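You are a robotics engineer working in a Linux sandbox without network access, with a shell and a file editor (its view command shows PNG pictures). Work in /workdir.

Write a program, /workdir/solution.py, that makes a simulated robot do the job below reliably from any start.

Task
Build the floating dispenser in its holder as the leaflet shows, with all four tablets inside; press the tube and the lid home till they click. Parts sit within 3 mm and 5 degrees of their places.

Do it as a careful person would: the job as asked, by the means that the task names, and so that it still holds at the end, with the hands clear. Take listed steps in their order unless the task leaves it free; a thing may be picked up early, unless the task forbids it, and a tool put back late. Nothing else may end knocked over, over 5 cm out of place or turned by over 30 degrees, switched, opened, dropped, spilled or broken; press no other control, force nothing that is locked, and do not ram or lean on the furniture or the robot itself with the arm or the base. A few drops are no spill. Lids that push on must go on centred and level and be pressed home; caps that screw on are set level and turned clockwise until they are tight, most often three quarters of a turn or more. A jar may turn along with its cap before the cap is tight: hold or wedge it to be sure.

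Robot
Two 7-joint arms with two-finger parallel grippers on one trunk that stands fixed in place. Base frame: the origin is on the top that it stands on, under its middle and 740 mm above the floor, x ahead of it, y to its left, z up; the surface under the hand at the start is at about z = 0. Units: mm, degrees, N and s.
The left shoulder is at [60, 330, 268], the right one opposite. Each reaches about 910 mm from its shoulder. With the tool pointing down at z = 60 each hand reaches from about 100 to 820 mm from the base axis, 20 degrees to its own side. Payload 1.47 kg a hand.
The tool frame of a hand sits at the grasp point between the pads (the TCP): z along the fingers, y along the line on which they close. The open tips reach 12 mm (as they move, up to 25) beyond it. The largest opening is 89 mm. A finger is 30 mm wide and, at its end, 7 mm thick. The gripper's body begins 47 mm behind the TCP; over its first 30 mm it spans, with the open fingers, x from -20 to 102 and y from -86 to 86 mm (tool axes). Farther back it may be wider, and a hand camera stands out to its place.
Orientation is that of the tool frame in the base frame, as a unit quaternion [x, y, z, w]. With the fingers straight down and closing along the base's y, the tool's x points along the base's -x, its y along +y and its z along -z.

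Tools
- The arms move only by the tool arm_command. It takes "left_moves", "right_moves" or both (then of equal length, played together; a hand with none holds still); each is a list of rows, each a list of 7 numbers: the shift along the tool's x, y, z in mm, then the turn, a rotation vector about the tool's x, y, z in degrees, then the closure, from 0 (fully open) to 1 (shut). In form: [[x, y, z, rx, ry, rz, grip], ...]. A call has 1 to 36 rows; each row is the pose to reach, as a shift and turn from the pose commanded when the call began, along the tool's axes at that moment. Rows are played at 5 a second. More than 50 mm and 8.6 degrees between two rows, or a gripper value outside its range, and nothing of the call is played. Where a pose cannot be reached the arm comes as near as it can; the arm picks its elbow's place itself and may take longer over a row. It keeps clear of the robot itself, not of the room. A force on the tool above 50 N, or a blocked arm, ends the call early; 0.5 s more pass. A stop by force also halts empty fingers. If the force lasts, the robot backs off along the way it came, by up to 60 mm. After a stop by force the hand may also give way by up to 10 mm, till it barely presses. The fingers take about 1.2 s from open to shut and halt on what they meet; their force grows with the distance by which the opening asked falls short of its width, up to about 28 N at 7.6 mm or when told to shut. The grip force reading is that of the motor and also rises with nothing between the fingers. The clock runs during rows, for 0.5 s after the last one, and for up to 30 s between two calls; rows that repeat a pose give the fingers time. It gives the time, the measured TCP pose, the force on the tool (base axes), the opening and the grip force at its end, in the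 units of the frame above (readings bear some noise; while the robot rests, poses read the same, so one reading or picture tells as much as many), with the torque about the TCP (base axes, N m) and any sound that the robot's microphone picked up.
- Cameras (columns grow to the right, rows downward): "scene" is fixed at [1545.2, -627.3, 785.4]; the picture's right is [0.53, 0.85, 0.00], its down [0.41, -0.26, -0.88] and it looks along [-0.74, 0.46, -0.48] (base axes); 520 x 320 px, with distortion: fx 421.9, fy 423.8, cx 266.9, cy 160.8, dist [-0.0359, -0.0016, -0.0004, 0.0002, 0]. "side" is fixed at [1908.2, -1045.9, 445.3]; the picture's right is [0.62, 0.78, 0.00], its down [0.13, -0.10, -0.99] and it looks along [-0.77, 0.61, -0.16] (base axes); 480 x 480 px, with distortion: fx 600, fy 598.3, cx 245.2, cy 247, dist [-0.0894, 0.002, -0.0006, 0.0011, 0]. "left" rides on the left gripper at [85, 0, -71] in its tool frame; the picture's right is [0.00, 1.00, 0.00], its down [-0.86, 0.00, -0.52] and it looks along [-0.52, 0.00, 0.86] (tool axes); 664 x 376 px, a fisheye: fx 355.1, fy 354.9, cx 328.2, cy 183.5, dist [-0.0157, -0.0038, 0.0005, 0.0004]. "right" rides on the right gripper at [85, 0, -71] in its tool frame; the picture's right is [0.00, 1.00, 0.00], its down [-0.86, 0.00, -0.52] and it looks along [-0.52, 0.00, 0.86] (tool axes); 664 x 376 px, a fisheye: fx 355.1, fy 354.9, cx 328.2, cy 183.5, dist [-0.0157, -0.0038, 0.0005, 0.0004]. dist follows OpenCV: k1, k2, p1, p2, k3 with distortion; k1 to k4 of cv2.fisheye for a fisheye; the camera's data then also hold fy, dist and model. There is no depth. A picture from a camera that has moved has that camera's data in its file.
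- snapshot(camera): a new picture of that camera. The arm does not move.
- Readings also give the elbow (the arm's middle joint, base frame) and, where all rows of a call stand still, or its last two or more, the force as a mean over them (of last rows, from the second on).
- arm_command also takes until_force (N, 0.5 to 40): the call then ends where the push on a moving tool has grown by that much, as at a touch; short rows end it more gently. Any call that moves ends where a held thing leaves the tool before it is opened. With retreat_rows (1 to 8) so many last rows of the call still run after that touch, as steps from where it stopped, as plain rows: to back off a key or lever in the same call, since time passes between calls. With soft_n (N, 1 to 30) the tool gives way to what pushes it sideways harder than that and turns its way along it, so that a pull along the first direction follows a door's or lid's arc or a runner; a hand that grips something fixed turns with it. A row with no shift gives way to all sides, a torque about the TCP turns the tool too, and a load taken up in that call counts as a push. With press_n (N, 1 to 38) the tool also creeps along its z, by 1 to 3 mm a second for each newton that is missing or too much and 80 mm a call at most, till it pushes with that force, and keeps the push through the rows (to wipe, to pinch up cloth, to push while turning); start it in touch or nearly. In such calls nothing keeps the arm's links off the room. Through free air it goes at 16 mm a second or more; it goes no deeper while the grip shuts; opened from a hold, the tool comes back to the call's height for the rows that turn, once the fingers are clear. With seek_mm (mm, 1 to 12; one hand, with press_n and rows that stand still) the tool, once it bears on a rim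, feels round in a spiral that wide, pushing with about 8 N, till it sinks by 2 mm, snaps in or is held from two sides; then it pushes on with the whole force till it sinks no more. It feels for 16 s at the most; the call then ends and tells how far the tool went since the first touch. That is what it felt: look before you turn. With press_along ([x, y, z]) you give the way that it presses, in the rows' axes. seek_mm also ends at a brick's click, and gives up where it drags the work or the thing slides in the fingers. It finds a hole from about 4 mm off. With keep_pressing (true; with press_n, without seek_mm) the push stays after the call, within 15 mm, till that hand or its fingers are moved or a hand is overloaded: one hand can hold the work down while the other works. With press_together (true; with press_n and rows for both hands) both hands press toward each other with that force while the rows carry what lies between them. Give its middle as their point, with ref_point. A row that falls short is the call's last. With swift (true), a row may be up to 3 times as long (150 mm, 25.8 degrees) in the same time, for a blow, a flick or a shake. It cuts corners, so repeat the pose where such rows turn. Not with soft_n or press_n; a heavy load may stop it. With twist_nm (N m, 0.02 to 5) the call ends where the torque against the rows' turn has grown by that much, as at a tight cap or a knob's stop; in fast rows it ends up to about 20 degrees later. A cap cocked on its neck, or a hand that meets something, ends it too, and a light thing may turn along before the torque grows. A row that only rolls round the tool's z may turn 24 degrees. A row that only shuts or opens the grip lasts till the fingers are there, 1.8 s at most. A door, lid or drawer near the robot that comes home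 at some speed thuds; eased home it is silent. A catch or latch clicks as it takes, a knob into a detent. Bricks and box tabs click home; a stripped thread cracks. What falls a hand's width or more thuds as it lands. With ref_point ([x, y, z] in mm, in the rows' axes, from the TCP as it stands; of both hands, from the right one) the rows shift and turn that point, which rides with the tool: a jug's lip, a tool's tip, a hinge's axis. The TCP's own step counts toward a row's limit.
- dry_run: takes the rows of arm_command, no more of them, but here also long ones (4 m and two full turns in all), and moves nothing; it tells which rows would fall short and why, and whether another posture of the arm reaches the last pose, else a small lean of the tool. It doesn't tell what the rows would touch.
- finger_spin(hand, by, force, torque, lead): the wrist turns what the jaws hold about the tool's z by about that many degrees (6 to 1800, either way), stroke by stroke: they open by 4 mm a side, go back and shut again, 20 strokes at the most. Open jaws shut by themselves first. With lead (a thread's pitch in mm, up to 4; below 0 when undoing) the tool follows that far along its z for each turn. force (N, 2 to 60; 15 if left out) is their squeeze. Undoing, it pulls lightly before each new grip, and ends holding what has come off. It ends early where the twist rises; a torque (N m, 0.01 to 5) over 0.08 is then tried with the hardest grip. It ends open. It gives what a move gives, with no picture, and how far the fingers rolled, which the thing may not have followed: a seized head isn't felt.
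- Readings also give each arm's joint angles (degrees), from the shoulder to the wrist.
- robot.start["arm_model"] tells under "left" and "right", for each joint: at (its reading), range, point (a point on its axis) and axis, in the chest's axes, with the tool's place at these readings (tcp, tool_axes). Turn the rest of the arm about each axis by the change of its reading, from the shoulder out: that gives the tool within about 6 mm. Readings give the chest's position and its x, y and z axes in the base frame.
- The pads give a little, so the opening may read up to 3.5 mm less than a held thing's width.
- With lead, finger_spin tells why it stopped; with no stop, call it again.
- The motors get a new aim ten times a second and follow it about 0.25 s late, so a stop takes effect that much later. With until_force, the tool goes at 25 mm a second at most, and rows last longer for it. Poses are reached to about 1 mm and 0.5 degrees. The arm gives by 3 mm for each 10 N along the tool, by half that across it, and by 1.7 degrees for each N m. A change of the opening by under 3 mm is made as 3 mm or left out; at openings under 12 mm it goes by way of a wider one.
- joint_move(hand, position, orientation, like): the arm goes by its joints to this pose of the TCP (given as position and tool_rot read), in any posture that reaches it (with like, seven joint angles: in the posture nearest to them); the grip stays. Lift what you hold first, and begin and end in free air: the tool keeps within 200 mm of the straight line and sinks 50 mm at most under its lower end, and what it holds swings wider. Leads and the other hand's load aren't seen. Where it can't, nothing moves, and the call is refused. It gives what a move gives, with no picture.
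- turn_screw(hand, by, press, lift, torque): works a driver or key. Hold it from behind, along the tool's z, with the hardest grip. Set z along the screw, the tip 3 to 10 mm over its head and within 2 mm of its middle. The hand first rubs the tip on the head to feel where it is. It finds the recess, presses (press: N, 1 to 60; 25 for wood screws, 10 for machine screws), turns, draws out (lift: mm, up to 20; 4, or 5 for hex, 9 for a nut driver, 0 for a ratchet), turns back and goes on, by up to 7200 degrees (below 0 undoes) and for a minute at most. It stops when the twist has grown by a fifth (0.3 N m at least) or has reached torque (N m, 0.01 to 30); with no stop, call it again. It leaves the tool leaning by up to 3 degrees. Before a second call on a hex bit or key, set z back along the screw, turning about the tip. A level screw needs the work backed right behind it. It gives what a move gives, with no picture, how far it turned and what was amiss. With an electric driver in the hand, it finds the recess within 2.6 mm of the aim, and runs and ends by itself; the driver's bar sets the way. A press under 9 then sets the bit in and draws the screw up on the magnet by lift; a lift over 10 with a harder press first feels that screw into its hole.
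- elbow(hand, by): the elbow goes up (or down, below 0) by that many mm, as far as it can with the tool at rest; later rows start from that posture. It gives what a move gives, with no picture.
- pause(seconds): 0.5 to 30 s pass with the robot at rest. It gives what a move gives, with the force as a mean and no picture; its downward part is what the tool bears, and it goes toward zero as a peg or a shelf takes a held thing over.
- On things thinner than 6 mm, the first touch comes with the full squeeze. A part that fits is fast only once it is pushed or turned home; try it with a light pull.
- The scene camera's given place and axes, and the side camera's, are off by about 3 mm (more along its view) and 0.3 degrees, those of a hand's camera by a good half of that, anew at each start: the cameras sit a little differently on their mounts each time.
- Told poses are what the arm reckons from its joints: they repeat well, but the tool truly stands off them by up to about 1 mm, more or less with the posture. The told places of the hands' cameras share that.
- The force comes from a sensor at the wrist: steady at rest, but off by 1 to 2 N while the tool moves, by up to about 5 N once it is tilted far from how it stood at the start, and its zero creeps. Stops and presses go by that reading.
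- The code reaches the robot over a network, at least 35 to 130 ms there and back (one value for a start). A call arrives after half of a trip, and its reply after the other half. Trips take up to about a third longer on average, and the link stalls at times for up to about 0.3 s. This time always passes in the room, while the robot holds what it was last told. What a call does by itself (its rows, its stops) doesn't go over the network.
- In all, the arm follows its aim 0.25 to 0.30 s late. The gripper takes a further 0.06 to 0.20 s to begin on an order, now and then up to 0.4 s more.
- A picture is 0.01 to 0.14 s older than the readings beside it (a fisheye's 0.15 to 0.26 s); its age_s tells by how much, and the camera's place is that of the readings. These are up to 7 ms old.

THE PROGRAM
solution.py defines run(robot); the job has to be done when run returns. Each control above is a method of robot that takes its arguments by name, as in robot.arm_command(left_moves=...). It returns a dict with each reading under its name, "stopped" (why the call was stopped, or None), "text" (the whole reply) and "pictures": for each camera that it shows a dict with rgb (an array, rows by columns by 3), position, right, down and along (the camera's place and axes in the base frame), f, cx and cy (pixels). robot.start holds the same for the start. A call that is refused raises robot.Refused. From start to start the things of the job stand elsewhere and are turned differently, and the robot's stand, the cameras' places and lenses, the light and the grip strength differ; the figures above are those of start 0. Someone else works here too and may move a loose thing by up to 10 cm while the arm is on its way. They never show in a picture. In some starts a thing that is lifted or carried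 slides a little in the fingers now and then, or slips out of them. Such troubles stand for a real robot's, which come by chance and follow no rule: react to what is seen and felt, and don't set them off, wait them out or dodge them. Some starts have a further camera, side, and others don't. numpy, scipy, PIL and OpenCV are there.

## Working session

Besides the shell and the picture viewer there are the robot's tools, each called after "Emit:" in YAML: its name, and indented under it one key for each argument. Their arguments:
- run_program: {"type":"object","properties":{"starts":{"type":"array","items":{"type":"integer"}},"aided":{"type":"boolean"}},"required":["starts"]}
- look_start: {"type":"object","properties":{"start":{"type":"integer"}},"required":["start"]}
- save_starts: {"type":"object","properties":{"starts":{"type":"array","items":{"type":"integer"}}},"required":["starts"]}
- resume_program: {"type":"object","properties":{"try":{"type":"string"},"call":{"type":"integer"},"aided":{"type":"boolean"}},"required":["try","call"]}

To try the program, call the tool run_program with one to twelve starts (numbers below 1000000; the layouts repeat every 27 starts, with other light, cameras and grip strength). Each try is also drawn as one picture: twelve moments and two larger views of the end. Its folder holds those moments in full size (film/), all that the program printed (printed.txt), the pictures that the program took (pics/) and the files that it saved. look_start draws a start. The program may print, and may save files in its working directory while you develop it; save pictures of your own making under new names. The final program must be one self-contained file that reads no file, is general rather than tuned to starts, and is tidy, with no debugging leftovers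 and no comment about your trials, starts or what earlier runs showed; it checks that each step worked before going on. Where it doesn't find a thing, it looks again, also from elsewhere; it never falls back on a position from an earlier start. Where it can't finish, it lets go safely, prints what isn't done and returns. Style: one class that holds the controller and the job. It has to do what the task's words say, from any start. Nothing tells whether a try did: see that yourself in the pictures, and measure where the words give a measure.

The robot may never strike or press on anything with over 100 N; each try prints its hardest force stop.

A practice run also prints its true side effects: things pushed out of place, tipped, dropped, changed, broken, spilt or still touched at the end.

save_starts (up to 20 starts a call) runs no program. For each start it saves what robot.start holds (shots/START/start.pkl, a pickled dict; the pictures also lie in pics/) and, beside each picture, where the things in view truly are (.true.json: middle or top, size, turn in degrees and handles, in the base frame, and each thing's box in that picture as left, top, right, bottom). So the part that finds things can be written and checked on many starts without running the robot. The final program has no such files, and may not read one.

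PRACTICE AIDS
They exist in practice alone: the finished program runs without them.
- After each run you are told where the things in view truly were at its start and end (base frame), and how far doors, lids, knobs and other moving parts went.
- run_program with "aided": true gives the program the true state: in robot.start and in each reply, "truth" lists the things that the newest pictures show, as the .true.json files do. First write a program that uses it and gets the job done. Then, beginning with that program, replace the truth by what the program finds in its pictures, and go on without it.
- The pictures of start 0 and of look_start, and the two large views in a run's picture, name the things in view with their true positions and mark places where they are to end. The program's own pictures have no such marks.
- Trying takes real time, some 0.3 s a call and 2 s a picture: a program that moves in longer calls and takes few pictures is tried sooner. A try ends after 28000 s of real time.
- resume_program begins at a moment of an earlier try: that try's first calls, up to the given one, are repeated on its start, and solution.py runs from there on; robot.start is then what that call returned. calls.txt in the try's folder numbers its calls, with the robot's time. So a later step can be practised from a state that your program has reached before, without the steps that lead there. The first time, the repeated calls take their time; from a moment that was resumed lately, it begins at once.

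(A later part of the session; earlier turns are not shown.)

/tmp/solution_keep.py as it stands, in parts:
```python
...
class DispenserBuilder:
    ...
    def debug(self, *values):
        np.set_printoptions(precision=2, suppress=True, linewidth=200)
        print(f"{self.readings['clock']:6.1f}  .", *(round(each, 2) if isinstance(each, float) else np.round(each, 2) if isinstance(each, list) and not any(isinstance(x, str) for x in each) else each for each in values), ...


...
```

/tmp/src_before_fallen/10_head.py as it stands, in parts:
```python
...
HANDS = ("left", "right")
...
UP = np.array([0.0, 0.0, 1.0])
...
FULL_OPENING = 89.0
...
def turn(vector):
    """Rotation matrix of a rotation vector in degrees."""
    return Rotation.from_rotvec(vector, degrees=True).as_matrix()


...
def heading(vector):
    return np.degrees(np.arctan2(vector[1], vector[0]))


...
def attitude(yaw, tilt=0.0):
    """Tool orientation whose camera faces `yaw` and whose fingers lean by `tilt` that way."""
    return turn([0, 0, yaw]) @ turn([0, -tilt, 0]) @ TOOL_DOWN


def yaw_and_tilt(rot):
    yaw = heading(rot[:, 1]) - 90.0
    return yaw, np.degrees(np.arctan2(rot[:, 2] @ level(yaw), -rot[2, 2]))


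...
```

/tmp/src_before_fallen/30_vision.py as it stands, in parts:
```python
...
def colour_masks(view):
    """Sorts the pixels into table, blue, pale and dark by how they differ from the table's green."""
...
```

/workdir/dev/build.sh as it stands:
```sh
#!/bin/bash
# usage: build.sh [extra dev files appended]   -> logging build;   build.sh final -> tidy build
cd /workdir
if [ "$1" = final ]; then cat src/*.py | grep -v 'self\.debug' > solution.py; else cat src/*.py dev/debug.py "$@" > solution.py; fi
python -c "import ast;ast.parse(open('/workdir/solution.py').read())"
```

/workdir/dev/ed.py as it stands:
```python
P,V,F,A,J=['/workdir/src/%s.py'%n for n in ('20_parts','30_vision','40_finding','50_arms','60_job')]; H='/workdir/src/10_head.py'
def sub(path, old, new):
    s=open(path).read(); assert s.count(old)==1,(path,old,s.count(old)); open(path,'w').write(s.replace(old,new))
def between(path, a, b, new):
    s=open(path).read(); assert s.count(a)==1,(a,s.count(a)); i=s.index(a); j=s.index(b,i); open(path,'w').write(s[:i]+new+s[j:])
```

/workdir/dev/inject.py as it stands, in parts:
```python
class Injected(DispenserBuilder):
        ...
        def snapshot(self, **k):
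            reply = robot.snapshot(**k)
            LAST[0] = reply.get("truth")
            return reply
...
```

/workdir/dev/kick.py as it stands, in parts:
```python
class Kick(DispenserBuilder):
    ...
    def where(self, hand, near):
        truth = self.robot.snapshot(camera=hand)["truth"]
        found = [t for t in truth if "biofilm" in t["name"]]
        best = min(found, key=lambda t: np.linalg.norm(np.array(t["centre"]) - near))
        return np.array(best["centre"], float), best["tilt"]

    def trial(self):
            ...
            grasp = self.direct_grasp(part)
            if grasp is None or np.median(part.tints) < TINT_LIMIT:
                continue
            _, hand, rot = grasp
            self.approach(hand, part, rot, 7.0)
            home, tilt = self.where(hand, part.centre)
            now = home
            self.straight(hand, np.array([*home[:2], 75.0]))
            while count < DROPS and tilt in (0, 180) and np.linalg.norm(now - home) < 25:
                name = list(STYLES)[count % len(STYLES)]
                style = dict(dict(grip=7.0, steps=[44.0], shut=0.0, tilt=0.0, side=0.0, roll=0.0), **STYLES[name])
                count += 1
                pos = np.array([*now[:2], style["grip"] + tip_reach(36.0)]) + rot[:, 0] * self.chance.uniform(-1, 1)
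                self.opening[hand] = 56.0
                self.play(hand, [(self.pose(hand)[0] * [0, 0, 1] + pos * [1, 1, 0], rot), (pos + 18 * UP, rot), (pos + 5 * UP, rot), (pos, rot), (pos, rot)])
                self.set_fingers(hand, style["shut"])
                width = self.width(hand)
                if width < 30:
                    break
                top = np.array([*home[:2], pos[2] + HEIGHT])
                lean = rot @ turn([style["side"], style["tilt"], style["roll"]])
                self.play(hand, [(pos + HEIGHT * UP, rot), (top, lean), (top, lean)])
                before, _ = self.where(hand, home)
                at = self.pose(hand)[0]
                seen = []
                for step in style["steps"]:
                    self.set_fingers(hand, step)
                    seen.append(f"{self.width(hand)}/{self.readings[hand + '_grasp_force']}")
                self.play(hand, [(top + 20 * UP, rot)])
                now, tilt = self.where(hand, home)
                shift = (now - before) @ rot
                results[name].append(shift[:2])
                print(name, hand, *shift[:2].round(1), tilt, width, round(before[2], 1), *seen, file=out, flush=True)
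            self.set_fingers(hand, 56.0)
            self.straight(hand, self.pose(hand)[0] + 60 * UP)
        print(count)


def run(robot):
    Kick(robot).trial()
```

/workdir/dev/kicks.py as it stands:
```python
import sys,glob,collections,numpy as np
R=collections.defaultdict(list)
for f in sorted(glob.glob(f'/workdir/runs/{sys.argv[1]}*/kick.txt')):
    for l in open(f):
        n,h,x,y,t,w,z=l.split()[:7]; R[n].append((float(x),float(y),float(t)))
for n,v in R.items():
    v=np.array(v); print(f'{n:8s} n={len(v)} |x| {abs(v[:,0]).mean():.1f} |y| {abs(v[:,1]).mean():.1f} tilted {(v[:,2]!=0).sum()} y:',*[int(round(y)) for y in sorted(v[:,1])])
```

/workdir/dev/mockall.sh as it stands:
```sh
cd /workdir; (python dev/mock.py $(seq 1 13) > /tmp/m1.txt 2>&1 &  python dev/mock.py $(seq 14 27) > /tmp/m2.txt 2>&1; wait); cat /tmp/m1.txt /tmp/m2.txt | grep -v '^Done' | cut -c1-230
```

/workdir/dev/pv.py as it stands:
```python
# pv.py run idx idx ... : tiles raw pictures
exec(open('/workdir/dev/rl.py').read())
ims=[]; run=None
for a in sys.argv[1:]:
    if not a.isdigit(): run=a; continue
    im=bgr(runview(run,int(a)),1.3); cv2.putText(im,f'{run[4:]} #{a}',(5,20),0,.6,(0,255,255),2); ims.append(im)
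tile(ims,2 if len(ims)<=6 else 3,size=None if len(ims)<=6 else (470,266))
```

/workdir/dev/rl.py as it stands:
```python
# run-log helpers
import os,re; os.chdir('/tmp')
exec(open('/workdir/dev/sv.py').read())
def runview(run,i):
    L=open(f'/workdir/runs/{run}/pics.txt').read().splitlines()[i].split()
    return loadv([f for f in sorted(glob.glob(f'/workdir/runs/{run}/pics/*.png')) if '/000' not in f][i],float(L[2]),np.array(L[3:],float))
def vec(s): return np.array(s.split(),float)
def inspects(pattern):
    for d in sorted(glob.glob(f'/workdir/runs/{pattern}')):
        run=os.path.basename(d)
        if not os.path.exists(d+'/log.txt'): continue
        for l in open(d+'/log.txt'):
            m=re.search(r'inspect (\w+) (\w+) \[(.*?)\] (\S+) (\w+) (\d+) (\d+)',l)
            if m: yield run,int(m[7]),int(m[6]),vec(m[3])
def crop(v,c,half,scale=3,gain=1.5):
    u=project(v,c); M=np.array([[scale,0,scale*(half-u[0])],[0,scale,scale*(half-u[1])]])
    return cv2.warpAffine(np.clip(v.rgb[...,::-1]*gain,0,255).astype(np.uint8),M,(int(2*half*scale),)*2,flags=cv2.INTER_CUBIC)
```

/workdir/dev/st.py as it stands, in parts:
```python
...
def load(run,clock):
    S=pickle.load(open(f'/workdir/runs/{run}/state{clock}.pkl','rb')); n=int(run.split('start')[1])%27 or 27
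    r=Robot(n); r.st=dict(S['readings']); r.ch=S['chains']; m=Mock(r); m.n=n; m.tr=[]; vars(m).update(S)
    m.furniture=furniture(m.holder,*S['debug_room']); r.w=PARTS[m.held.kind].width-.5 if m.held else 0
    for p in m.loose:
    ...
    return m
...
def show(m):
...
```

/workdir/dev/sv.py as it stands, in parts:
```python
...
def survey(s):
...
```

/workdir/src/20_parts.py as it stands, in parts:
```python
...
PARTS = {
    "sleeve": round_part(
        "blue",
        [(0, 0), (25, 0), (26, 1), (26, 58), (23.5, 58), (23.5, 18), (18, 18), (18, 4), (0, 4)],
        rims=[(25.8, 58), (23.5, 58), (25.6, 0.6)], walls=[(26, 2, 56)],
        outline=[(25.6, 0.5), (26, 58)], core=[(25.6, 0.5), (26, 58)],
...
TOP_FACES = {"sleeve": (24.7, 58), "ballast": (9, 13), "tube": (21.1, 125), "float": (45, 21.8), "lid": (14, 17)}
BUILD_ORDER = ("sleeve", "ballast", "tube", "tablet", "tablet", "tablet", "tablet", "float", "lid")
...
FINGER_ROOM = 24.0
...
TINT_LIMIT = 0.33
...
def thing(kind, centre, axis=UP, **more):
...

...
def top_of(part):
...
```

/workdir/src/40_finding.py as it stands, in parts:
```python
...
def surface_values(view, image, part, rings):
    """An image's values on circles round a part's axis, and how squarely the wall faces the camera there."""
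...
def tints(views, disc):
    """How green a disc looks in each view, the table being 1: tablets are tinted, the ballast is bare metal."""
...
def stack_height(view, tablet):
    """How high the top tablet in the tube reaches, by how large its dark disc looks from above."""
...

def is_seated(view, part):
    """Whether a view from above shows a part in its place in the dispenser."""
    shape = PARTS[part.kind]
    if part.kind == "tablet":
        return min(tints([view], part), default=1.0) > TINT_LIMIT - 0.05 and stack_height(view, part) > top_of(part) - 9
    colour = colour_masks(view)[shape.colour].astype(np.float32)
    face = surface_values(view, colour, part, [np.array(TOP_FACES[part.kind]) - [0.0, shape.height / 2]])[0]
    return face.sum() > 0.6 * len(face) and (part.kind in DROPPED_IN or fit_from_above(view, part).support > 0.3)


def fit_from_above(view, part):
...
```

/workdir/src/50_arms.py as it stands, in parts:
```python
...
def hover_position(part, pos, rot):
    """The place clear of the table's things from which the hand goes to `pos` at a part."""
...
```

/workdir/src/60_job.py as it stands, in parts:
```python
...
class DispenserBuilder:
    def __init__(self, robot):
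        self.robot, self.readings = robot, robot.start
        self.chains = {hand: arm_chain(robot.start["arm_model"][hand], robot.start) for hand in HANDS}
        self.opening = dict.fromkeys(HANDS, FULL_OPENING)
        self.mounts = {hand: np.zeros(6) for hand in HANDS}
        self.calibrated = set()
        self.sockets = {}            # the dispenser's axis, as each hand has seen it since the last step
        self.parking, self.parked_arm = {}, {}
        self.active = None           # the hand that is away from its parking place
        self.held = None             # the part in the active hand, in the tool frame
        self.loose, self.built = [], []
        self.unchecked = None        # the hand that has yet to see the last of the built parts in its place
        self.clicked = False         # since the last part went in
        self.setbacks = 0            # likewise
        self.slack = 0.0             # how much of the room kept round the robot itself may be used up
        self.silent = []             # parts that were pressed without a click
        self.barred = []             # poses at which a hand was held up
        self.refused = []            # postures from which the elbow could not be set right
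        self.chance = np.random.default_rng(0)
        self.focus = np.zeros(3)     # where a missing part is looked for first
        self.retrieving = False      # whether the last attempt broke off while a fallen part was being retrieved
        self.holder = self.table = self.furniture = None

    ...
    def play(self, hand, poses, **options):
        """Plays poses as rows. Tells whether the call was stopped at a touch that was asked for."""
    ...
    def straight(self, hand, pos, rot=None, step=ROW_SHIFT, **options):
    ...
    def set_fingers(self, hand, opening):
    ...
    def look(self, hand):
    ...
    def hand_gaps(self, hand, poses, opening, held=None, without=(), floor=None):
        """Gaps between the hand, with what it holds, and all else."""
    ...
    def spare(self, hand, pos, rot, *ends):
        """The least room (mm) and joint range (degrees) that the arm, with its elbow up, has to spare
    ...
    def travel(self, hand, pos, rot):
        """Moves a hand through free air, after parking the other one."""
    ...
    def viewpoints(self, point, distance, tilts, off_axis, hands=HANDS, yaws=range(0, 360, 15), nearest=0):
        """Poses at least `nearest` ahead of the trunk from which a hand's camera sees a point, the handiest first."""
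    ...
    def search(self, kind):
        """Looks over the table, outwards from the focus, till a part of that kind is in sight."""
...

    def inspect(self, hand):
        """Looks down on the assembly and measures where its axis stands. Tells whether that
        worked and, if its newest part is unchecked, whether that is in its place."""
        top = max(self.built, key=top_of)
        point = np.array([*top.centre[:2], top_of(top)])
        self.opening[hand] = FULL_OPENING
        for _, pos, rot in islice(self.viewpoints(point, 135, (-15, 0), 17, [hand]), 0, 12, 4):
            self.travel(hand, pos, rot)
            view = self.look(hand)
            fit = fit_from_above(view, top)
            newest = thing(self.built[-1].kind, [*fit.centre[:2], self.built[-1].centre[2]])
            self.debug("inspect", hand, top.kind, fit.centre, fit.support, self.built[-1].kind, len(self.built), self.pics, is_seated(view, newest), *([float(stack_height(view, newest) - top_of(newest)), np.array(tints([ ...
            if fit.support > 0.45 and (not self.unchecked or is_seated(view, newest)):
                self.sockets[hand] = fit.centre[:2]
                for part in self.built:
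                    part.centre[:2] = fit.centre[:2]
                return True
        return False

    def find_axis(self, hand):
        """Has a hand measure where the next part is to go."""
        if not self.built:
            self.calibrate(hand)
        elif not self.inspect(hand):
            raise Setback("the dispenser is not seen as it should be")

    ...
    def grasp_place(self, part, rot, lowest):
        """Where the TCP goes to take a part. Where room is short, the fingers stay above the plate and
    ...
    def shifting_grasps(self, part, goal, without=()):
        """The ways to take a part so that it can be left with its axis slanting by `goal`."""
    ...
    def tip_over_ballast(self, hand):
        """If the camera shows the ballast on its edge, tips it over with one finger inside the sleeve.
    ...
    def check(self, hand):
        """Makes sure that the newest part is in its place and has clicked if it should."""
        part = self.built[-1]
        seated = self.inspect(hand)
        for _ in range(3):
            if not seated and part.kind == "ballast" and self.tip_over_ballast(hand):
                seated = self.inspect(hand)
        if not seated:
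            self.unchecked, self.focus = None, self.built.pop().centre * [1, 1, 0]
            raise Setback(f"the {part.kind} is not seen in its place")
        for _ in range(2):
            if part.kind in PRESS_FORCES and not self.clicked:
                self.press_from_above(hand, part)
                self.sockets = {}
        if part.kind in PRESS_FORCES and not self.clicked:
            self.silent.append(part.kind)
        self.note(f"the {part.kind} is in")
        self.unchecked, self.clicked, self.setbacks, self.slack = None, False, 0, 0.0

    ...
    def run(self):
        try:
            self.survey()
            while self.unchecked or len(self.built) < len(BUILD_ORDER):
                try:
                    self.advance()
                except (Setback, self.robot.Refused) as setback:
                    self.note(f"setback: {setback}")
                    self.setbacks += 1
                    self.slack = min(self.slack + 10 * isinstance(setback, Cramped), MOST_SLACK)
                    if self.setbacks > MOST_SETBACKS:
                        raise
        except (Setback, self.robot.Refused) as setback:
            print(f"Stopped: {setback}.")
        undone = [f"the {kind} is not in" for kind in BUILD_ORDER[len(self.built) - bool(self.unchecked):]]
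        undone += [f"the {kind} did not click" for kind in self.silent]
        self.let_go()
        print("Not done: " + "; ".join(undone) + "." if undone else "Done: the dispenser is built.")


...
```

Emit:
run_program:
  starts: [7,23]
  aided: true

```text
start 7: the program ran to its end; ended at 693 s after 611 calls; force stops 0; side effects: none; picture: runs/054_start7/film.png
truly, at the start (base frame, mm): flow sleeve middle [478.0, 115.0, 29.0], turned 83.0 degrees; ballast weight middle [286.0, -80.0, 7.0], turned -10.0 degrees; biofilm tablet middle [738.0, -78.0, 8.0], turned 157.0 degrees; biofilm tablet middle [364.0, -22.0, 8.0], turned 163.0 degrees; biofilm tablet middle [400.0, -200.0, 8.0], turned 113.0 degrees; biofilm tablet middle [673.0, 33.0, 8.0], turned 80.0 degrees; float middle [268.0, 158.0, 19.0], turned 56.0 degrees; tablet tube middle [595.0, -194.0, 27.0], turned 150.0 degrees; dispenser lid middle [623.0, 113.0, 9.0], turned 33.0 degrees; leaflet middle [592.0, 342.0, 133.0], turned 1.0 degrees
truly, at the end (base frame, mm): flow sleeve middle [478.0, 115.0, 29.0], turned 83.0 degrees; ballast weight middle [286.0, -80.0, 7.0], turned -10.0 degrees; biofilm tablet middle [738.0, -78.0, 8.0], turned 157.0 degrees; biofilm tablet middle [364.0, -22.0, 8.0], turned 163.0 degrees; biofilm tablet middle [397.0, -208.0, 8.0], turned 118.0 degrees; biofilm tablet middle [673.0, 33.0, 8.0], turned 80.0 degrees; float middle [268.0, 158.0, 19.0], turned 56.0 degrees; tablet tube middle [595.0, -194.0, 27.0], turned 150.0 degrees; dispenser lid middle [623.0, 113.0, 9.0], turned 33.0 degrees; leaflet middle [592.0, 342.0, 133.0], turned 1.0 degrees
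72

start 23: the program crashed; ended at 137 s after 109 calls; force stops 0; side effects: none; picture: runs/054_start23/film.png
truly, at the start (base frame, mm): flow sleeve middle [165.0, 233.0, 29.0], turned 49.0 degrees; ballast weight middle [371.0, 218.0, 7.0], turned -26.0 degrees; biofilm tablet middle [232.0, 16.0, 8.0], turned -107.0 degrees; biofilm tablet middle [300.0, -269.0, 8.0], turned 22.0 degrees; biofilm tablet middle [244.0, 150.0, 8.0], turned -152.0 degrees; biofilm tablet middle [366.0, -199.0, 8.0], turned 47.0 degrees; float middle [437.0, 383.0, 19.0], turned -152.0 degrees; tablet tube middle [259.0, 359.0, 27.0], turned -70.0 degrees; dispenser lid middle [464.0, -211.0, 9.0], turned 30.0 degrees; leaflet middle [688.0, -66.0, 133.0], turned -86.0 degrees
truly, at the end (base frame, mm): flow sleeve middle [165.0, 233.0, 29.0], turned 49.0 degrees; ballast weight middle [371.0, 218.0, 7.0], turned -26.0 degrees; biofilm tablet middle [231.0, 17.0, 8.0], turned -113.0 degrees; biofilm tablet middle [300.0, -269.0, 8.0], turned 22.0 degrees; biofilm tablet middle [244.0, 150.0, 8.0], turned -152.0 degrees; biofilm tablet middle [366.0, -199.0, 8.0], turned 47.0 degrees; float middle [437.0, 383.0, 19.0], turned -152.0 degrees; tablet tube middle [259.0, 359.0, 27.0], turned -70.0 degrees; dispenser lid middle [464.0, -211.0, 9.0], turned 30.0 degrees
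Traceback (most recent call last):
  File "solution.py", line 2109, in run
    Kick(robot).trial()
    ~~~~~~~~~~~~~~~~~^^
  File "solution.py", line 2091, in trial
    self.play(hand, [(pos + HEIGHT * UP, rot), (top, lean), (top, lean)])
    ~~~~~~~~~^^^^^^^^^^^^^^^^^^^^^^^^^^^^^^^^^^^^^^^^^^^^^^^^^^^^^^^^^^^^
  File "solution.py", line 1141, in play
    raise Setback(stopped) if stopped else HeldUp("the arm fell short")
<run_path>.Setback: stopped in row 3 (left hand): the held thing left the tool; the commanded pose is now the measured one
```

```bash
cd /workdir && python dev/kicks.py 054; for s in 7 23; do sort -s -k1,1 runs/054_start$s/kick.txt | awk '{printf "%s(%d,%d,%s) ", substr($1,1,1),$3,$4,$8}'; echo; echo; done
```

```text
a355     n=14 |x| 1.3 |y| 3.0 tilted 0 y: -14 -8 -8 -7 -1 -1 0 0 0 0 0 0 1 1
b360     n=14 |x| 1.0 |y| 3.0 tilted 0 y: -17 -1 -1 0 0 0 0 0 0 1 1 2 9 9
c365     n=14 |x| 1.3 |y| 5.7 tilted 0 y: -11 -9 -8 -1 0 0 0 0 0 7 8 9 11 15
d370     n=14 |x| 0.9 |y| 3.3 tilted 0 y: -12 -7 -5 0 0 0 0 0 0 1 3 4 5 8
e360deep n=14 |x| 1.9 |y| 3.7 tilted 0 y: -8 -2 -2 -1 -1 0 0 0 0 1 1 8 10 17
f365deep n=13 |x| 1.0 |y| 3.6 tilted 0 y: -17 -12 -8 -8 0 0 0 0 0 0 0 0 1
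a(0,0,35.1/0.0) a(0,0,35.1/0.1) a(0,-1,35.1/0.0) a(0,0,35.1/0.1) a(0,0,35.1/0.2) a(0,0,35.1/0.1) a(0,0,35.1/0.0) a(-7,-14,35.5/0.1) a(-4,-7,35.1/0.1) a(0,0,35.1/0.0) a(0,0,35.1/0.1) a(-1,-8,35.1/0.0) b(0,0,36.3/0.1) b(0,0,36.3/0.1) b(0,0,36.3/0.0) b(0,2,35.9/0.0) b(-5,8,36.3/0.0) b(-1,0,35.9/0.0) b(-2,-16,36.3/0.0) b(0,0,35.5/0.0) b(0,8,35.9/0.1) b(0,0,36.3/0.0) b(0,0,36.3/0.0) b(-1,-1,36.3/0.0) c(0,0,36.3/0.0) c(0,0,36.3/0.0) c(0,0,36.3/0.1) c(0,15,36.3/0.1) c(0,6,36.3/0.1) c(-1,11,36.3/0.1) c(0,0,36.3/0.1) c(0,0,36.3/0.0) c(-1,-8,36.3/0.0) c(1,9,36.3/0.0) c(1,8,36.3/0.2) c(-1,-9,36.3/0.0) d(0,0,37.1/0.0) d(0,0,37.1/0.0) d(0,0,37.1/0.0) d(-1,3,37.1/0.0) d(-1,-12,36.3/0.0) d(0,7,37.1/0.1) d(0,0,37.1/0.1) d(0,0,37.1/0.1) d(0,0,37.1/0.1) d(0,-5,37.1/0.1) d(0,0,37.1/0.0) d(-4,-6,37.1/0.1) e(0,0,36.3/0.1) e(2,10,36.3/0.2) e(2,16,36.3/0.0) e(5,0,36.3/0.1) e(1,-1,35.5/0.0) e(1,-1,36.3/0.1) e(0,-7,36.3/0.0) e(0,0,36.3/0.0) e(4,1,36.3/0.0) e(0,0,36.3/0.0) e(1,1,36.3/0.1) e(0,0,36.3/0.2) f(-1,-8,36.3/0.1) f(0,0,36.3/0.0) f(0,0,36.3/0.0) f(0,0,36.3/0.0) f(0,0,36.3/0.2) f(-2,-16,36.3/0.0) f(0,0,36.3/0.0) f(0,0,36.3/0.1) f(0,0,36.3/0.1) f(0,0,36.3/0.0) f(6,-12,36.3/0.1) f(-1,-8,36.3/0.0) 

a(0,-7,35.2/0.0) a(1,0,35.2/0.0) b(0,0,36.4/0.0) b(0,1,35.6/0.0) c(0,0,36.4/0.1) c(-9,-10,36.4/0.1) d(-2,5,37.2/0.0) d(-1,4,37.2/0.1) e(5,8,36.4/0.0) e(0,0,36.4/0.1) f(0,0,36.4/0.1) 
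```

```bash
cd /workdir && python - <<'E'
s=open('dev/kick.py').read()
a=s.index("                top = np.array"); b=s.index("            self.set_fingers(hand, 56.0)")
s=s[:a]+'''                top = np.array([*home[:2], pos[2] + HEIGHT])
                try:
                    self.straight(hand, top - 30 * UP, rot)
                except Setback:
                    now, tilt = self.where(hand, home)
                    continue
                self.opening[hand] = style["steps"][0]
                t0 = self.readings["clock"]
                self.play(hand, [(top, rot @ turn([style["side"], style["tilt"], 0]))])
                import time
                time.sleep(WAIT)
                seen = []
                for _ in range(5):
                    truth = self.robot.snapshot(camera=hand)["truth"]
                    t = min((t for t in truth if "biofilm" in t["name"]), key=lambda t: np.linalg.norm(np.array(t["centre"][:2]) - home[:2]))
                    seen.append(f"{t['centre'][2]:.0f}/{t['tilt']}/{(np.array(t['centre']) - home) @ rot[:, 1]:.0f}")
                    if t["centre"][2] < HEIGHT - 35:
                        break
                dt = self.readings["clock"] - t0
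                self.set_fingers(hand, 56.0)
                now, tilt = self.where(hand, home)
                print(name, hand, f"{dt:.1f}", *((now - home) @ rot)[:2].round(), tilt, *seen, file=out, flush=True)
                self.straight(hand, np.array([*home[:2], 75.0]), rot)
'''+s[b:]
s=s.replace("np.linalg.norm(now - home) < 25","np.linalg.norm(now - home) < 48")
open('dev/kick2.py','w').write(s)
E
cat > /tmp/cfgk.py <<'E'
DROPS, HEIGHT, WAIT = 30, 110.0, 0.0
STYLES = dict(usual={}, deep=dict(grip=3.5), high=dict(grip=10.5))
E
bash dev/build.sh /tmp/cfgk.py dev/kick2.py
```

```text
(no output)
```

Emit:
run_program:
  starts: [7]
  aided: true

```text
start 7: the program ran to its end; ended at 322 s after 275 calls; force stops 0; side effects: none; picture: runs/055_start7/film.png
truly, at the start (base frame, mm): flow sleeve middle [478.0, 115.0, 29.0], turned 83.0 degrees; ballast weight middle [286.0, -80.0, 7.0], turned -10.0 degrees; biofilm tablet middle [738.0, -78.0, 8.0], turned 157.0 degrees; biofilm tablet middle [364.0, -22.0, 8.0], turned 163.0 degrees; biofilm tablet middle [400.0, -200.0, 8.0], turned 113.0 degrees; biofilm tablet middle [673.0, 33.0, 8.0], turned 80.0 degrees; float middle [268.0, 158.0, 19.0], turned 56.0 degrees; tablet tube middle [595.0, -194.0, 27.0], turned 150.0 degrees; dispenser lid middle [623.0, 113.0, 9.0], turned 33.0 degrees; leaflet middle [592.0, 342.0, 133.0], turned 1.0 degrees
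truly, at the end (base frame, mm): flow sleeve middle [478.0, 115.0, 29.0], turned 83.0 degrees; ballast weight middle [286.0, -80.0, 7.0], turned -10.0 degrees; biofilm tablet middle [738.0, -78.0, 8.0], turned 157.0 degrees; biofilm tablet middle [364.0, -22.0, 8.0], turned 163.0 degrees; biofilm tablet middle [390.0, -212.0, 8.0], turned 87.0 degrees; biofilm tablet middle [673.0, 33.0, 8.0], turned 80.0 degrees; float middle [268.0, 158.0, 19.0], turned 56.0 degrees; tablet tube middle [595.0, -194.0, 27.0], turned 150.0 degrees; dispenser lid middle [623.0, 113.0, 9.0], turned 33.0 degrees; leaflet middle [592.0, 342.0, 133.0], turned 1.0 degrees
30
```

```bash
cd /workdir && cat runs/055_start7/kick.txt
```

```text
usual right 1.4 7.0 11.0 0 8/0/11
deep right 1.4 2.0 -2.0 0 8/0/-2
high right 1.4 1.0 -3.0 0 8/0/-3
usual right 1.4 -0.0 7.0 0 8/0/7
deep right 1.3 -17.0 -3.0 0 8/0/-3
high right 1.4 -1.0 -6.0 0 8/0/-6
usual right 1.4 1.0 -1.0 0 8/0/-1
deep right 1.4 9.0 8.0 0 8/0/8
high right 1.4 -1.0 2.0 0 8/0/2
usual right 1.4 3.0 1.0 0 8/0/1
deep right 1.4 1.0 0.0 0 8/0/0
high right 0.9 -0.0 6.0 0 8/0/6
usual right 1.4 -6.0 -17.0 0 8/0/-17
deep right 1.4 1.0 -4.0 0 8/0/-4
high right 1.4 -4.0 22.0 0 8/0/22
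usual right 1.4 -2.0 -19.0 0 8/0/-19
deep right 1.4 -9.0 -8.0 0 8/0/-8
high right 1.4 22.0 -24.0 0 8/0/-24
usual right 1.4 -1.0 -1.0 0 8/0/-1
deep right 1.4 -0.0 7.0 0 8/0/7
high right 1.4 3.0 -6.0 0 8/0/-6
usual right 1.4 -2.0 -15.0 0 8/0/-15
deep right 1.4 10.0 2.0 0 8/0/2
high right 1.4 -0.0 1.0 0 8/0/1
usual right 1.4 2.0 -6.0 0 8/0/-6
deep right 1.4 1.0 -6.0 0 8/0/-6
high right 1.4 1.0 -5.0 0 8/0/-5
usual right 1.4 8.0 -9.0 0 8/0/-9
deep right 1.4 7.0 14.0 0 8/0/14
high right 1.4 3.0 -15.0 0 8/0/-15
```

```bash
cd /workdir && cat > /tmp/t4.py <<'E'
exec(open('/workdir/dev/rl.py').read())
import pickle
D=pickle.load(open('/tmp/stack.pkl','rb'))
rows=[]
for d in D:
    if d['lean']>8: continue
    v=d['v']; L=v.masks['light']; part=thing('tablet',[*d['c'][:2],26+16*d['n']])
    face=[(r,8) for r in (3,5,7,9,11)]
    f=surface_values(v,L,part,face)[0]; g=surface_values(v,ndimage.gaussian_gradient_magnitude(L,1.5),part,face)[0]
    rim=surface_values(v,L,thing('tube',[*d['c'][:2],93]),[(21.1,62.5)])[0]
    rows.append((round(float(np.median(rim)-np.percentile(f,95)),2),round(float(np.percentile(f,95)),2),round(float(np.percentile(g,95)),3),d['run'],d['i'],d['n'],d['old']))
print(*sorted(rows)[:10],sep='\n'); print(np.percentile([r[0] for r in rows],[5,50,95]),np.percentile([r[1] for r in rows],[5,50,95,99,100]))
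print([r[2:] for r in rows if r[2]>0.045])
print(sorted(r[6] for r in rows if r[5]==4)[-12:])
E
python /tmp/t4.py
```

```text
(-0.06, 0.77, 0.285, '043_start10', 106, 2, 2.3)
(-0.04, 0.76, 0.299, '043_start10', 107, 2, 1.8)
(0.35, 0.13, 0.012, '040_start7', 120, 4, 3.3)
(0.46, 0.03, 0.016, '043_start12', 140, 4, 18.8)
(0.5, 0.01, 0.128, '040_start7', 104, 4, -11.45)
(0.51, 0.17, 0.144, '040_start7', 106, 4, -12.2)
(0.51, 0.33, 0.015, '043_start12', 139, 4, 25.55)
(0.53, -0.03, 0.125, '040_start7', 116, 3, -0.45)
(0.55, 0.23, 0.027, '043_start4', 117, 4, 10.05)
(0.55, 0.24, 0.018, '043_start12', 135, 3, 22.8)
[0.59 1.01 1.31] [-0.63 -0.33  0.1   0.24  0.77]
[(0.1, '033_start158', 34, 1, 6.05), (0.161, '040_start7', 91, 2, -7.45), (0.141, '040_start7', 92, 2, 3.55), (0.158, '040_start7', 95, 3, -8.7), (0.134, '040_start7', 100, 3, -19.2), (0.128, '040_start7', 104, 4, -11.45), (0.129, '040_start7', 105, 4, -13.95), (0.144, '040_start7', 106, 4, -12.2), (0.125, '040_start7', 116, 3, -0.45), (0.285, '043_start10', 106, 2, 2.3), (0.299, '043_start10', 107, 2, 1.8), (0.154, '043_start12', 129, 2, 5.8), (0.136, '043_start12', 130, 2, -12.2), (0.053, '043_start3', 73, 2, -12.7), (0.05, '043_start4', 89, 2, -11.7)]
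[2.3, 3.05, 3.3, 3.3, 4.05, 4.8, 5.05, 9.8, 10.05, 16.8, 18.8, 25.55]
```

```bash
cd /workdir && cp -r src /tmp/src_before_votes && python - <<'E'
exec(open('dev/ed.py').read())
between(F,'def is_seated(view, part):','    colour = colour_masks(view)[shape.colour]','''def on_face(view, image, part):
    """An image's values on the middle of a disc's upper face."""
    return surface_values(view, image, part, [(radius, PARTS[part.kind].height / 2) for radius in range(3, 12, 2)])[0]


def shows_edges(view, tablet):
    """Whether edges cross the top of the stack, where a tablet that lies flat shows its smooth face."""
    slopes = ndimage.gaussian_gradient_magnitude(colour_masks(view)["light"], 1.5)
    return np.percentile(on_face(view, slopes, tablet), 95) > 0.08


def lies_flat(view, tablet):
    """Whether the top tablet is level and no higher than it is on level ones."""
    return not shows_edges(view, tablet) and stack_height(view, tablet) < top_of(tablet) + 7.5


def is_in_tube(view, tablet):
    """Whether a view from straight above shows a tablet in the shade of the tube, on those before it."""
    light, tube = colour_masks(view)["light"], PARTS["tube"]
    rim = surface_values(view, light, thing("tube", [*tablet.centre[:2], tube.seat]), [TOP_FACES["tube"]])[0]
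    return (np.percentile(on_face(view, light, tablet), 95) < np.median(rim) - 0.15
            and min(tints([view], tablet), default=1.0) > TINT_LIMIT - 0.05
            and (stack_height(view, tablet) > top_of(tablet) - 6.5 or shows_edges(view, tablet)))


def is_seated(view, part):
    """Whether a view from above shows a part in its place in the dispenser."""
    shape = PARTS[part.kind]
    if part.kind == "tablet":
        return is_in_tube(view, part)
''')
between(J,'    def inspect(self, hand):','    def find_axis','''    def inspect(self, hand):
        """Looks down on the assembly and measures where its axis stands. Gives the view if that worked
        and if most views show the newest part, where that is unchecked, in its place; otherwise None."""
        top, votes = max(self.built, key=top_of), 0
        point = np.array([*top.centre[:2], top_of(top)])
        tilts = (-15,) if self.unchecked and self.built[-1].kind == "tablet" else (-15, 0)
        self.opening[hand] = FULL_OPENING
        for _, pos, rot in islice(self.viewpoints(point, 135, tilts, 17, [hand]), 0, 12, 4):
            self.travel(hand, pos, rot)
            view = self.look(hand)
            fit = fit_from_above(view, top)
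            newest = thing(self.built[-1].kind, [*fit.centre[:2], self.built[-1].centre[2]])
            self.debug("inspect", hand, top.kind, fit.centre, fit.support, self.built[-1].kind, len(self.built), self.pics, is_seated(view, newest), *([float(stack_height(view, newest) - top_of(newest)), np.array(tints([view], newest)), lies_flat(view, newest)] if newest.kind == "tablet" else []))
            if fit.support > 0.45:
                votes += 1 if not self.unchecked or is_seated(view, newest) else -1
            if votes > 0:
                self.sockets[hand] = fit.centre[:2]
                for part in self.built:
                    part.centre[:2] = fit.centre[:2]
                return view
        return None

''')
sub(J,'''        seated = self.inspect(hand)
        for _ in range(3):
            if not seated and part.kind == "ballast" and self.tip_over_ballast(hand):
                seated = self.inspect(hand)
        if not seated:
''','''        view = self.inspect(hand)
        for _ in range(3):
            if not view and part.kind == "ballast" and self.tip_over_ballast(hand):
                view = self.inspect(hand)
        if not view:
''')
sub(J,'''            self.silent.append(part.kind)
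''','''            self.faults.append(f"the {part.kind} did not click")
        if part.kind == "tablet" and "tablet" not in BUILD_ORDER[len(self.built):] and not lies_flat(view, part):
            self.faults.append("the tablets do not all lie flat")
''')
sub(J,'self.silent = []             # parts that were pressed without a click','self.faults = []             # what is amiss with the parts that are in')
sub(J,'''        undone += [f"the {kind} did not click" for kind in self.silent]
''','''        undone += self.faults
''')
E
grep -n "silent\|inspect" dev/*.py | head; python - <<'E'
import glob,re
# how often did a "no" view precede a "yes" view in one check?
for f in sorted(glob.glob('/workdir/runs/0[234]*/log.txt')):
    prev=None
    for l in open(f):
        m=re.search(r'inspect (\w+) (\w+) \[(.*?)\] (\S+) (\w+) (\d+) (\d+) (True|False)',l)
        if m:
            cur=(m[5],m[6],m[8],float(m[4]))
            if prev and prev[:2]==cur[:2] and prev[2]=='False' and cur[2]=='True' and prev[3]>0.45: print(f.split('/')[-2],prev,cur,m[7])
            prev=cur
        else: prev=None
E
```

```text
dev/rl.py:8:def inspects(pattern):
dev/rl.py:13:            m=re.search(r'inspect (\w+) (\w+) \[(.*?)\] (\S+) (\w+) (\d+) (\d+)',l)
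dev/v1.py:3:for run,i,n,c in inspects('01[78]*'):
dev/v2.py:14:for run,i,n,c in inspects(sys.argv[1]):
dev/v3.py:5:for run,i,n,c in inspects(sys.argv[1]):
043_start3 ('tablet', '7', 'False', 0.53) ('tablet', '7', 'True', 0.69) 146
```

```bash
cd /workdir && grep -v "^ *[0-9.]*  \. heard" runs/043_start11/log.txt | sed -n 1,200p | cut -c1-190 | tail -32; ls runs/043_start11/*.pkl
```

```text
 194.5  . slip None [328.5 -99.  160. ] 0.0
 194.5 s  setback: the ballast slipped out of the fingers
 198.0  . inspect left sleeve [ 329.85 -100.58   40.79] 0.76 ballast 2 31 True
 198.0 s  the ballast is in
 202.1  . locate tablet [ 254.69 -293.58    8.  ] [ 1.13 -0.07  0.  ] 0.0 0.0 0.58 0.96 True [0.58 0.52] 0.0 32
 209.5  . grip tablet 35.5 27.9 [ 0.52 -0.02  0.03]
 211.1  . held tablet [-2.2  -0.11 22.23] [ 0.59 -0.11  0.05] -13.02 0.77 35.5 33
 213.8  . held tablet [-2.7  -0.02 22.51] [-0.5   0.09  0.28] -12.89 0.75 35.5 34
 218.6  . put tablet True [-0.08 -0.28 -0.05] 0.0
 230.2  . locate lid [ 172.93 -184.71    8.5 ] [-0.25  0.74  0.  ] 0.0 0.0 0.54 0.95 True [] 0.0 35
 237.3  . grip lid 52.8 26.7 [0.6  0.39 0.78]
 238.9  . held lid [-9.68 -0.18 22.89] [-2.   -0.18  2.17] -30.2 0.77 52.8 36
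 242.8  . held lid [-6.53  0.16 21.05] [ 3.15  0.35 -1.85] -30.54 0.74 52.8 37
 247.5  . put lid True [ 0.31 -0.24  0.26] 0.0
 253.2  . locate tube [519.67 -58.36  27.3 ] [-2.14 -1.67  0.  ] 85.0 85.0 0.69 0.54 False [] 0.12 38
 253.2 s  setback: the tube can't be taken where it is
 258.4  . locate tube [519.49 -58.98  27.3 ] [-0.18 -0.62  0.  ] 85.0 85.0 0.68 0.58 False [] 0.12 39
 258.4 s  setback: the tube can't be taken where it is
 275.1  . locate tube [519.25 -59.    27.3 ] [-0.24 -0.02  0.  ] 85.0 85.0 0.75 0.53 False [] 0.12 40
 275.1 s  setback: the tube can't be taken where it is
 278.5  . locate tube [519.47 -58.49  27.3 ] [0.21 0.51 0.  ] 85.0 85.0 0.7 0.54 False [] 0.12 41
 278.5 s  setback: the tube can't be taken where it is
 284.5  . locate tube [519.36 -58.67  27.3 ] [1.53 0.48 0.  ] 85.0 85.0 0.73 0.54 False [] 0.05 43
 284.5 s  setback: the tube can't be taken where it is
 300.0  . locate tube [518.85 -58.63  27.3 ] [-0.2   0.52  0.  ] 85.0 85.0 0.77 0.63 True [] 0.2 45
 300.0 s  setback: the tube can't be taken where it is
 307.6  . locate tube [518.91 -58.66  27.3 ] [0.76 0.15 0.  ] 85.0 85.0 0.73 0.55 False [] 0.07 47
 307.6 s  setback: the tube can't be taken where it is
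 314.5  . locate tube [519.27 -58.29  27.3 ] [-0.08  0.42  0.  ] 85.0 85.0 0.85 0.64 True [] 0.22 49
 314.5 s  setback: the tube can't be taken where it is
 331.6  . locate tube [519.18 -58.65  27.3 ] [0.25 0.89 0.  ] 85.0 85.0 0.69 0.54 False [] 0.07 51
 331.6 s  setback: the tube can't be taken where it is
runs/043_start11/state194.pkl
runs/043_start11/state253.pkl
runs/043_start11/state258.pkl
runs/043_start11/state275.pkl
runs/043_start11/state278.pkl
runs/043_start11/state284.pkl
runs/043_start11/state300.pkl
runs/043_start11/state308.pkl
runs/043_start11/state314.pkl
runs/043_start11/state332.pkl
runs/043_start11/state79.pkl
runs/043_start11/state91.pkl
```

```bash
cd /workdir && cat > /tmp/t6.py <<'E'
exec(open('/workdir/dev/st.py').read())
for clock in (253,284):
    m=load('043_start11',clock); show(m)
    print('holder',m.holder,'room',m.debug_room)
    for p in m.loose: print(p.kind,p.centre,p.axis)
    part=[p for p in m.loose if p.kind=='tube'][0]
    for goal in (0.0,85.0):
        g=list(m.shifting_grasps(part,goal)); print(goal,[(h,np.round(yaw_and_tilt(r))) for c,h,r in g][:8])
    opening=PARTS['tube'].width+FINGER_ROOM
    for hand in HANDS:
      for yaw in heading(part.axis)+np.array([0,180]):
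        out=[]
        for tilt in range(-60,61,20):
            rot=attitude(yaw,tilt); pos=m.grasp_place(part,rot,76); above=hover_position(part,pos,rot)
            line=[(pl,rot) for pl in np.linspace(above,pos,5)]
            gaps=m.hand_gaps(hand,line,opening,without=[part]).min(1)
            nm=list(m.furniture)+[p.kind for p in m.loose+m.built if p is not part]+['pedestal','other','floor']
            out.append(f'{tilt}:{nm[gaps.argmin()]}{gaps.min():.0f}/s{m.spare(hand,pos,rot,above):.0f}')
        print(hand,round(yaw),*out)
E
python /tmp/t6.py; python dev/pv.py 043_start11 0 38
```

```text
active left held None slack 0.0 setbacks 0
left [514.7 -59.3 187.2] [-40.6 598.6 187.2  55.6  -0.1] [  37.3   26.8    4.1   87.7   -1.9   65.5 -123.2] hand leaflet 75.0 arm leaflet 121.0
right [ 358.7 -581.1  381. ] [-40.1 390.1 381.   68.2   0.2] [ -40.2  -16.2    0.2  108.5   -0.2   87.7 -111.6] hand pedestal 246.0 arm mast_plate 219.0
holder [330.1 -99.5   0. ] room (array([ 535., -195.,    0.]), (array([1., 0., 0.]), np.float64(825.0)))
tablet [ 487.2 -240.5    8. ] [0. 0. 1.]
float [493. 188.  19.] [0. 0. 1.]
tablet [ 373.9 -323.7    8. ] [0. 0. 1.]
tablet [ 414.7 -207.8    8. ] [0. 0. 1.]
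tablet [312.9   2.7   8. ] [0. 0. 1.]
tube [519.7 -58.4  27.3] [0.1 1.  0.1]
tablet [ 292.  -748.1    8. ] [0. 0. 1.]
lid [250.  100.    8.5] [ 0. -0.  1.]
0.0 []
85.0 []
left 83 -60:leaflet-26/s32 -40:leaflet-31/s9 -20:leaflet-24/s22 0:leaflet-19/s33 20:leaflet-16/s15 40:leaflet-19/s-1 60:floor-32/s-1
left 263 -60:leaflet-25/s-1 -40:leaflet-19/s-1 -20:leaflet-16/s15 0:leaflet-19/s33 20:leaflet-24/s22 40:leaflet-31/s9 60:floor-26/s32
right 83 -60:leaflet-26/s-1 -40:leaflet-31/s4 -20:leaflet-24/s28 0:leaflet-19/s29 20:leaflet-16/s15 40:leaflet-19/s25 60:floor-32/s19
right 263 -60:leaflet-25/s19 -40:leaflet-19/s25 -20:leaflet-16/s15 0:leaflet-19/s29 20:leaflet-24/s27 40:leaflet-31/s4 60:floor-26/s-1
active right held None slack 30.0 setbacks 4
left [358.8 580.9 379.6] [ 40.  390.3 379.6  85.3   0. ] [-39.7 -16.3  -0.3 108.8   0.   87.3 -94.7] hand pedestal 250.0 arm mast_plate 219.0
right [512.2 -52.4 187.9] [ 31.6 530.5 187.9  76.3   0.3] [  31.5   13.4    0.1  107.1   -0.3   59.3 -103.4] hand leaflet 61.0 arm leaflet 124.0
holder [330.1 -99.5   0. ] room (array([ 535., -195.,    0.]), (array([1., 0., 0.]), np.float64(825.0)))
tablet [ 414.7 -207.6    8. ] [0. 0. 1.]
tablet [ 373.6 -323.9    8. ] [0. 0. 1.]
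tablet [ 485.7 -240.2    8. ] [0. 0. 1.]
tablet [312.8   2.8   8. ] [0. 0. 1.]
lid [248.4 101.8   8.5] [0. 0. 1.]
float [493. 188.  19.] [0. 0. 1.]
tablet [ 292.  -748.1    8. ] [0. 0. 1.]Traceback (most recent call last):
  File "/tmp/t6.py", line 6, in <module>
    part=[p for p in m.loose if p.kind=='tube'][0]
         ~~~~~~~~~~~~~~~~~~~~~~~~~~~~~~~~~~~~~~^^^
IndexError: list index out of range
```

```bash
cd /workdir
bash dev/build.sh && bash dev/mockall.sh 2>&1 | tail -5
```

```text
    masks = colour_masks(view)
  File "/workdir/src/30_vision.py", line 91, in colour_masks
    if view.masks is None:
       ^^^^^^^^^^
AttributeError: 'NoneType' object has no attribute 'masks'
```

```bash
cd /workdir && cat dev/mockall.sh; grep -n "is_seated\|fit_from_above\|def look" dev/mock.py | cut -c1-220
```

```text
cd /workdir; (python dev/mock.py $(seq 1 13) > /tmp/m1.txt 2>&1 &  python dev/mock.py $(seq 14 27) > /tmp/m2.txt 2>&1; wait); cat /tmp/m1.txt /tmp/m2.txt | grep -v '^Done' | cut -c1-230
41:    def look(s,h): return None
59:def is_seated(v,p): return True
```

```bash
cd /workdir && sed -n 38,62p dev/mock.py | cut -c1-200
```

```text
        for h in HANDS: s.park(h)
    def rearrangement(s,part):
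        s.gone=[part]; return super().rearrangement(part)
    def look(s,h): return None
    def locate(s,h,part): return part
    def measure_held(s,h): return True
    def search(s,k): assert s.candidates(k),k
    def take(s,h,part,rot,lowest,kind):
        s.robot.w=PARTS[kind].width-.5; y,t=yaw_and_tilt(rot); s.tr.append(f'{kind[:3]}{h[0].upper()}'+(f'{t:+.0f}' if abs(t)>1 else '')); super().take(h,part,rot,lowest,kind)
    def feel(s,h,pos,force,rot=None):
        if force==6: return super().feel(h,pos,force)
        super().feel(h,pos+UP*(12 if force==4 else 6),force); return True
    def route(s,hand,pos,rot):
        r=super().route(hand,pos,rot)
        if r is None and traceback.extract_stack()[-2].name=='travel':
            chain,angles=s.chains[hand],s.angles(hand); b,e=polar(chain,hand,*s.pose(hand)),polar(chain,hand,pos,rot)
            print(' FAIL',hand,s.held and s.held.kind,b.round(),e.round(),angles.round(),natural_posture(chain,hand,pos,rot).round(),[f.name for f in traceback.extract_stack()][-4:-2])
        return r
import traceback
def fit_holder_and_mount(v,h): return h,np.zeros(6)
def fit_edges(v,p,*a): return thing(p.kind,p.centre,p.axis,support=1)
def is_seated(v,p): return True
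def stack_height(v,p): return 0
def tints(v,p): return []
Mock.pics=0; Mock.debug=lambda s,*a:None; Mock.note=lambda s,t:print(t) if "setback" in t else None
```

```bash
cd /workdir && sed -i 's/    def look(s,h): return None/    def look(s,h): return "view"/; s/^def is_seated(v,p): return True/def is_seated(v,p): return True\ndef lies_flat(v,p): return True/' dev/mock.py && bash dev/mockall.sh 2>&1 | cut -c1-120 | tail -30
```

```text
1 11s clock 374 calls 198 jm 31 sleR balL tubL-40 tubL tabL tabL tabL tabL+28 tabL lidL floL lidR
2 12s clock 423 calls 218 jm 33 sleR balR tabR-28 lidR+14 tubL-30 tubL tabL tabL tabR tabR+14 tabR floL lidR
setback: the tube can't be taken where it is
3 9s clock 346 calls 185 jm 27 sleR balR tubR-5 tubR+35 tubR tabR tabR tabR tabR floL lidL
4 11s clock 443 calls 231 jm 43 sleR+28 sleR balR-28 balR tubL+30 tubL tabL tabL tabL tabR lidR floL lidL
5 5s clock 323 calls 177 jm 25 sleR balR tubR-20 tubR tabR tabR tabR tabR floL lidL
6 8s clock 370 calls 198 jm 34 sleR balR lidR-28 tubR+20 tubR tabR tabR tabR tabR+42 tabR floR lidR
7 8s clock 354 calls 191 jm 29 sleR balR tubR+20 tubR tabR tabR tabL tabR+14 tabR floR lidL
8 10s clock 363 calls 195 jm 29 sleR balR tabR+14 tubR+10 tubL tabL tabL tabL tabL floL+28 floL lidL
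9 12s clock 387 calls 205 jm 26 sleR balR tabL-14 lidL-28 tubL+10 tubL tabL tabL tabR tabR+28 tabR floR lidR
10 10s clock 412 calls 215 jm 40 sleR balR tabR+28 lidR-42 tubR-40 tubR tabR tabR tabR tabR+28 tabR floR lidR
11 10s clock 361 calls 197 jm 35 sleR balR tabR+28 lidR+28 tubR+30 tubR tabR tabR tabR tabR floR lidR
12 9s clock 388 calls 199 jm 37 sleR balR tubL+30 tubL tabL tabL tabR tabL floR lidL
setback: the holder is out of this hand's reach
13 22s clock 457 calls 244 jm 40 sleR+14 sleR balR tabR+28 tubR-30 tubR tabR tabR tabR tabL floL+42 floR lidL lidL
14 10s clock 371 calls 198 jm 34 sleR+28 sleR balR tubR-50 tubR tabR tabR tabR tabR-42 tabR floR lidR
15 10s clock 392 calls 205 jm 33 sleR balL tubL tubL tabL tabL tabR tabR+28 tabR floL lidL+28 lidL
16 6s clock 386 calls 204 jm 28 sleL balL-28 balL tubL-20 tubL+20 tubL tabL tabL tabL tabL floR lidR
17 5s clock 313 calls 172 jm 25 sleR balR tubL-40 tubR tabR tabR tabR tabR floR lidR
18 9s clock 403 calls 215 jm 34 sleR balL+14 balL tabL+14 tubL+30 tubL tabL tabL tabL tabR lidR floR lidR
19 5s clock 314 calls 171 jm 25 sleR balR tubR-50 tubR tabR tabR tabR tabR floR lidL
20 7s clock 341 calls 178 jm 26 sleL balR tubL+30 tubL tabL tabL tabL tabR floR lidR
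21 10s clock 366 calls 195 jm 32 sleR+14 sleR balR tabR tubR+30 tubR tabR tabR tabR tabR floL lidL
22 6s clock 327 calls 176 jm 30 sleR balL tubL-10 tubL tabL tabL tabL tabR floR lidR
23 9s clock 382 calls 199 jm 36 sleR+28 sleL balL tubL-50 tubL tabL tabL tabL tabR floL lidL
24 11s clock 381 calls 203 jm 36 sleR balR+14 balR lidR+28 tubR+20 tubR tabR tabR tabR tabR floL lidR
25 12s clock 406 calls 214 jm 39 sleR balR tabL+28 tabR-14 tubR tubR tabR tabR tabR tabR floR lidR-42 lidR
26 11s clock 363 calls 196 jm 27 sleR balR tubR-50 tubR tubR tabR tabR tabR tabR+28 tabL floL lidL
27 9s clock 346 calls 186 jm 21 sleR balR tabR-14 tabR-14 tubR-40 tubR tabR tabR tabR tabL floR lidR
```

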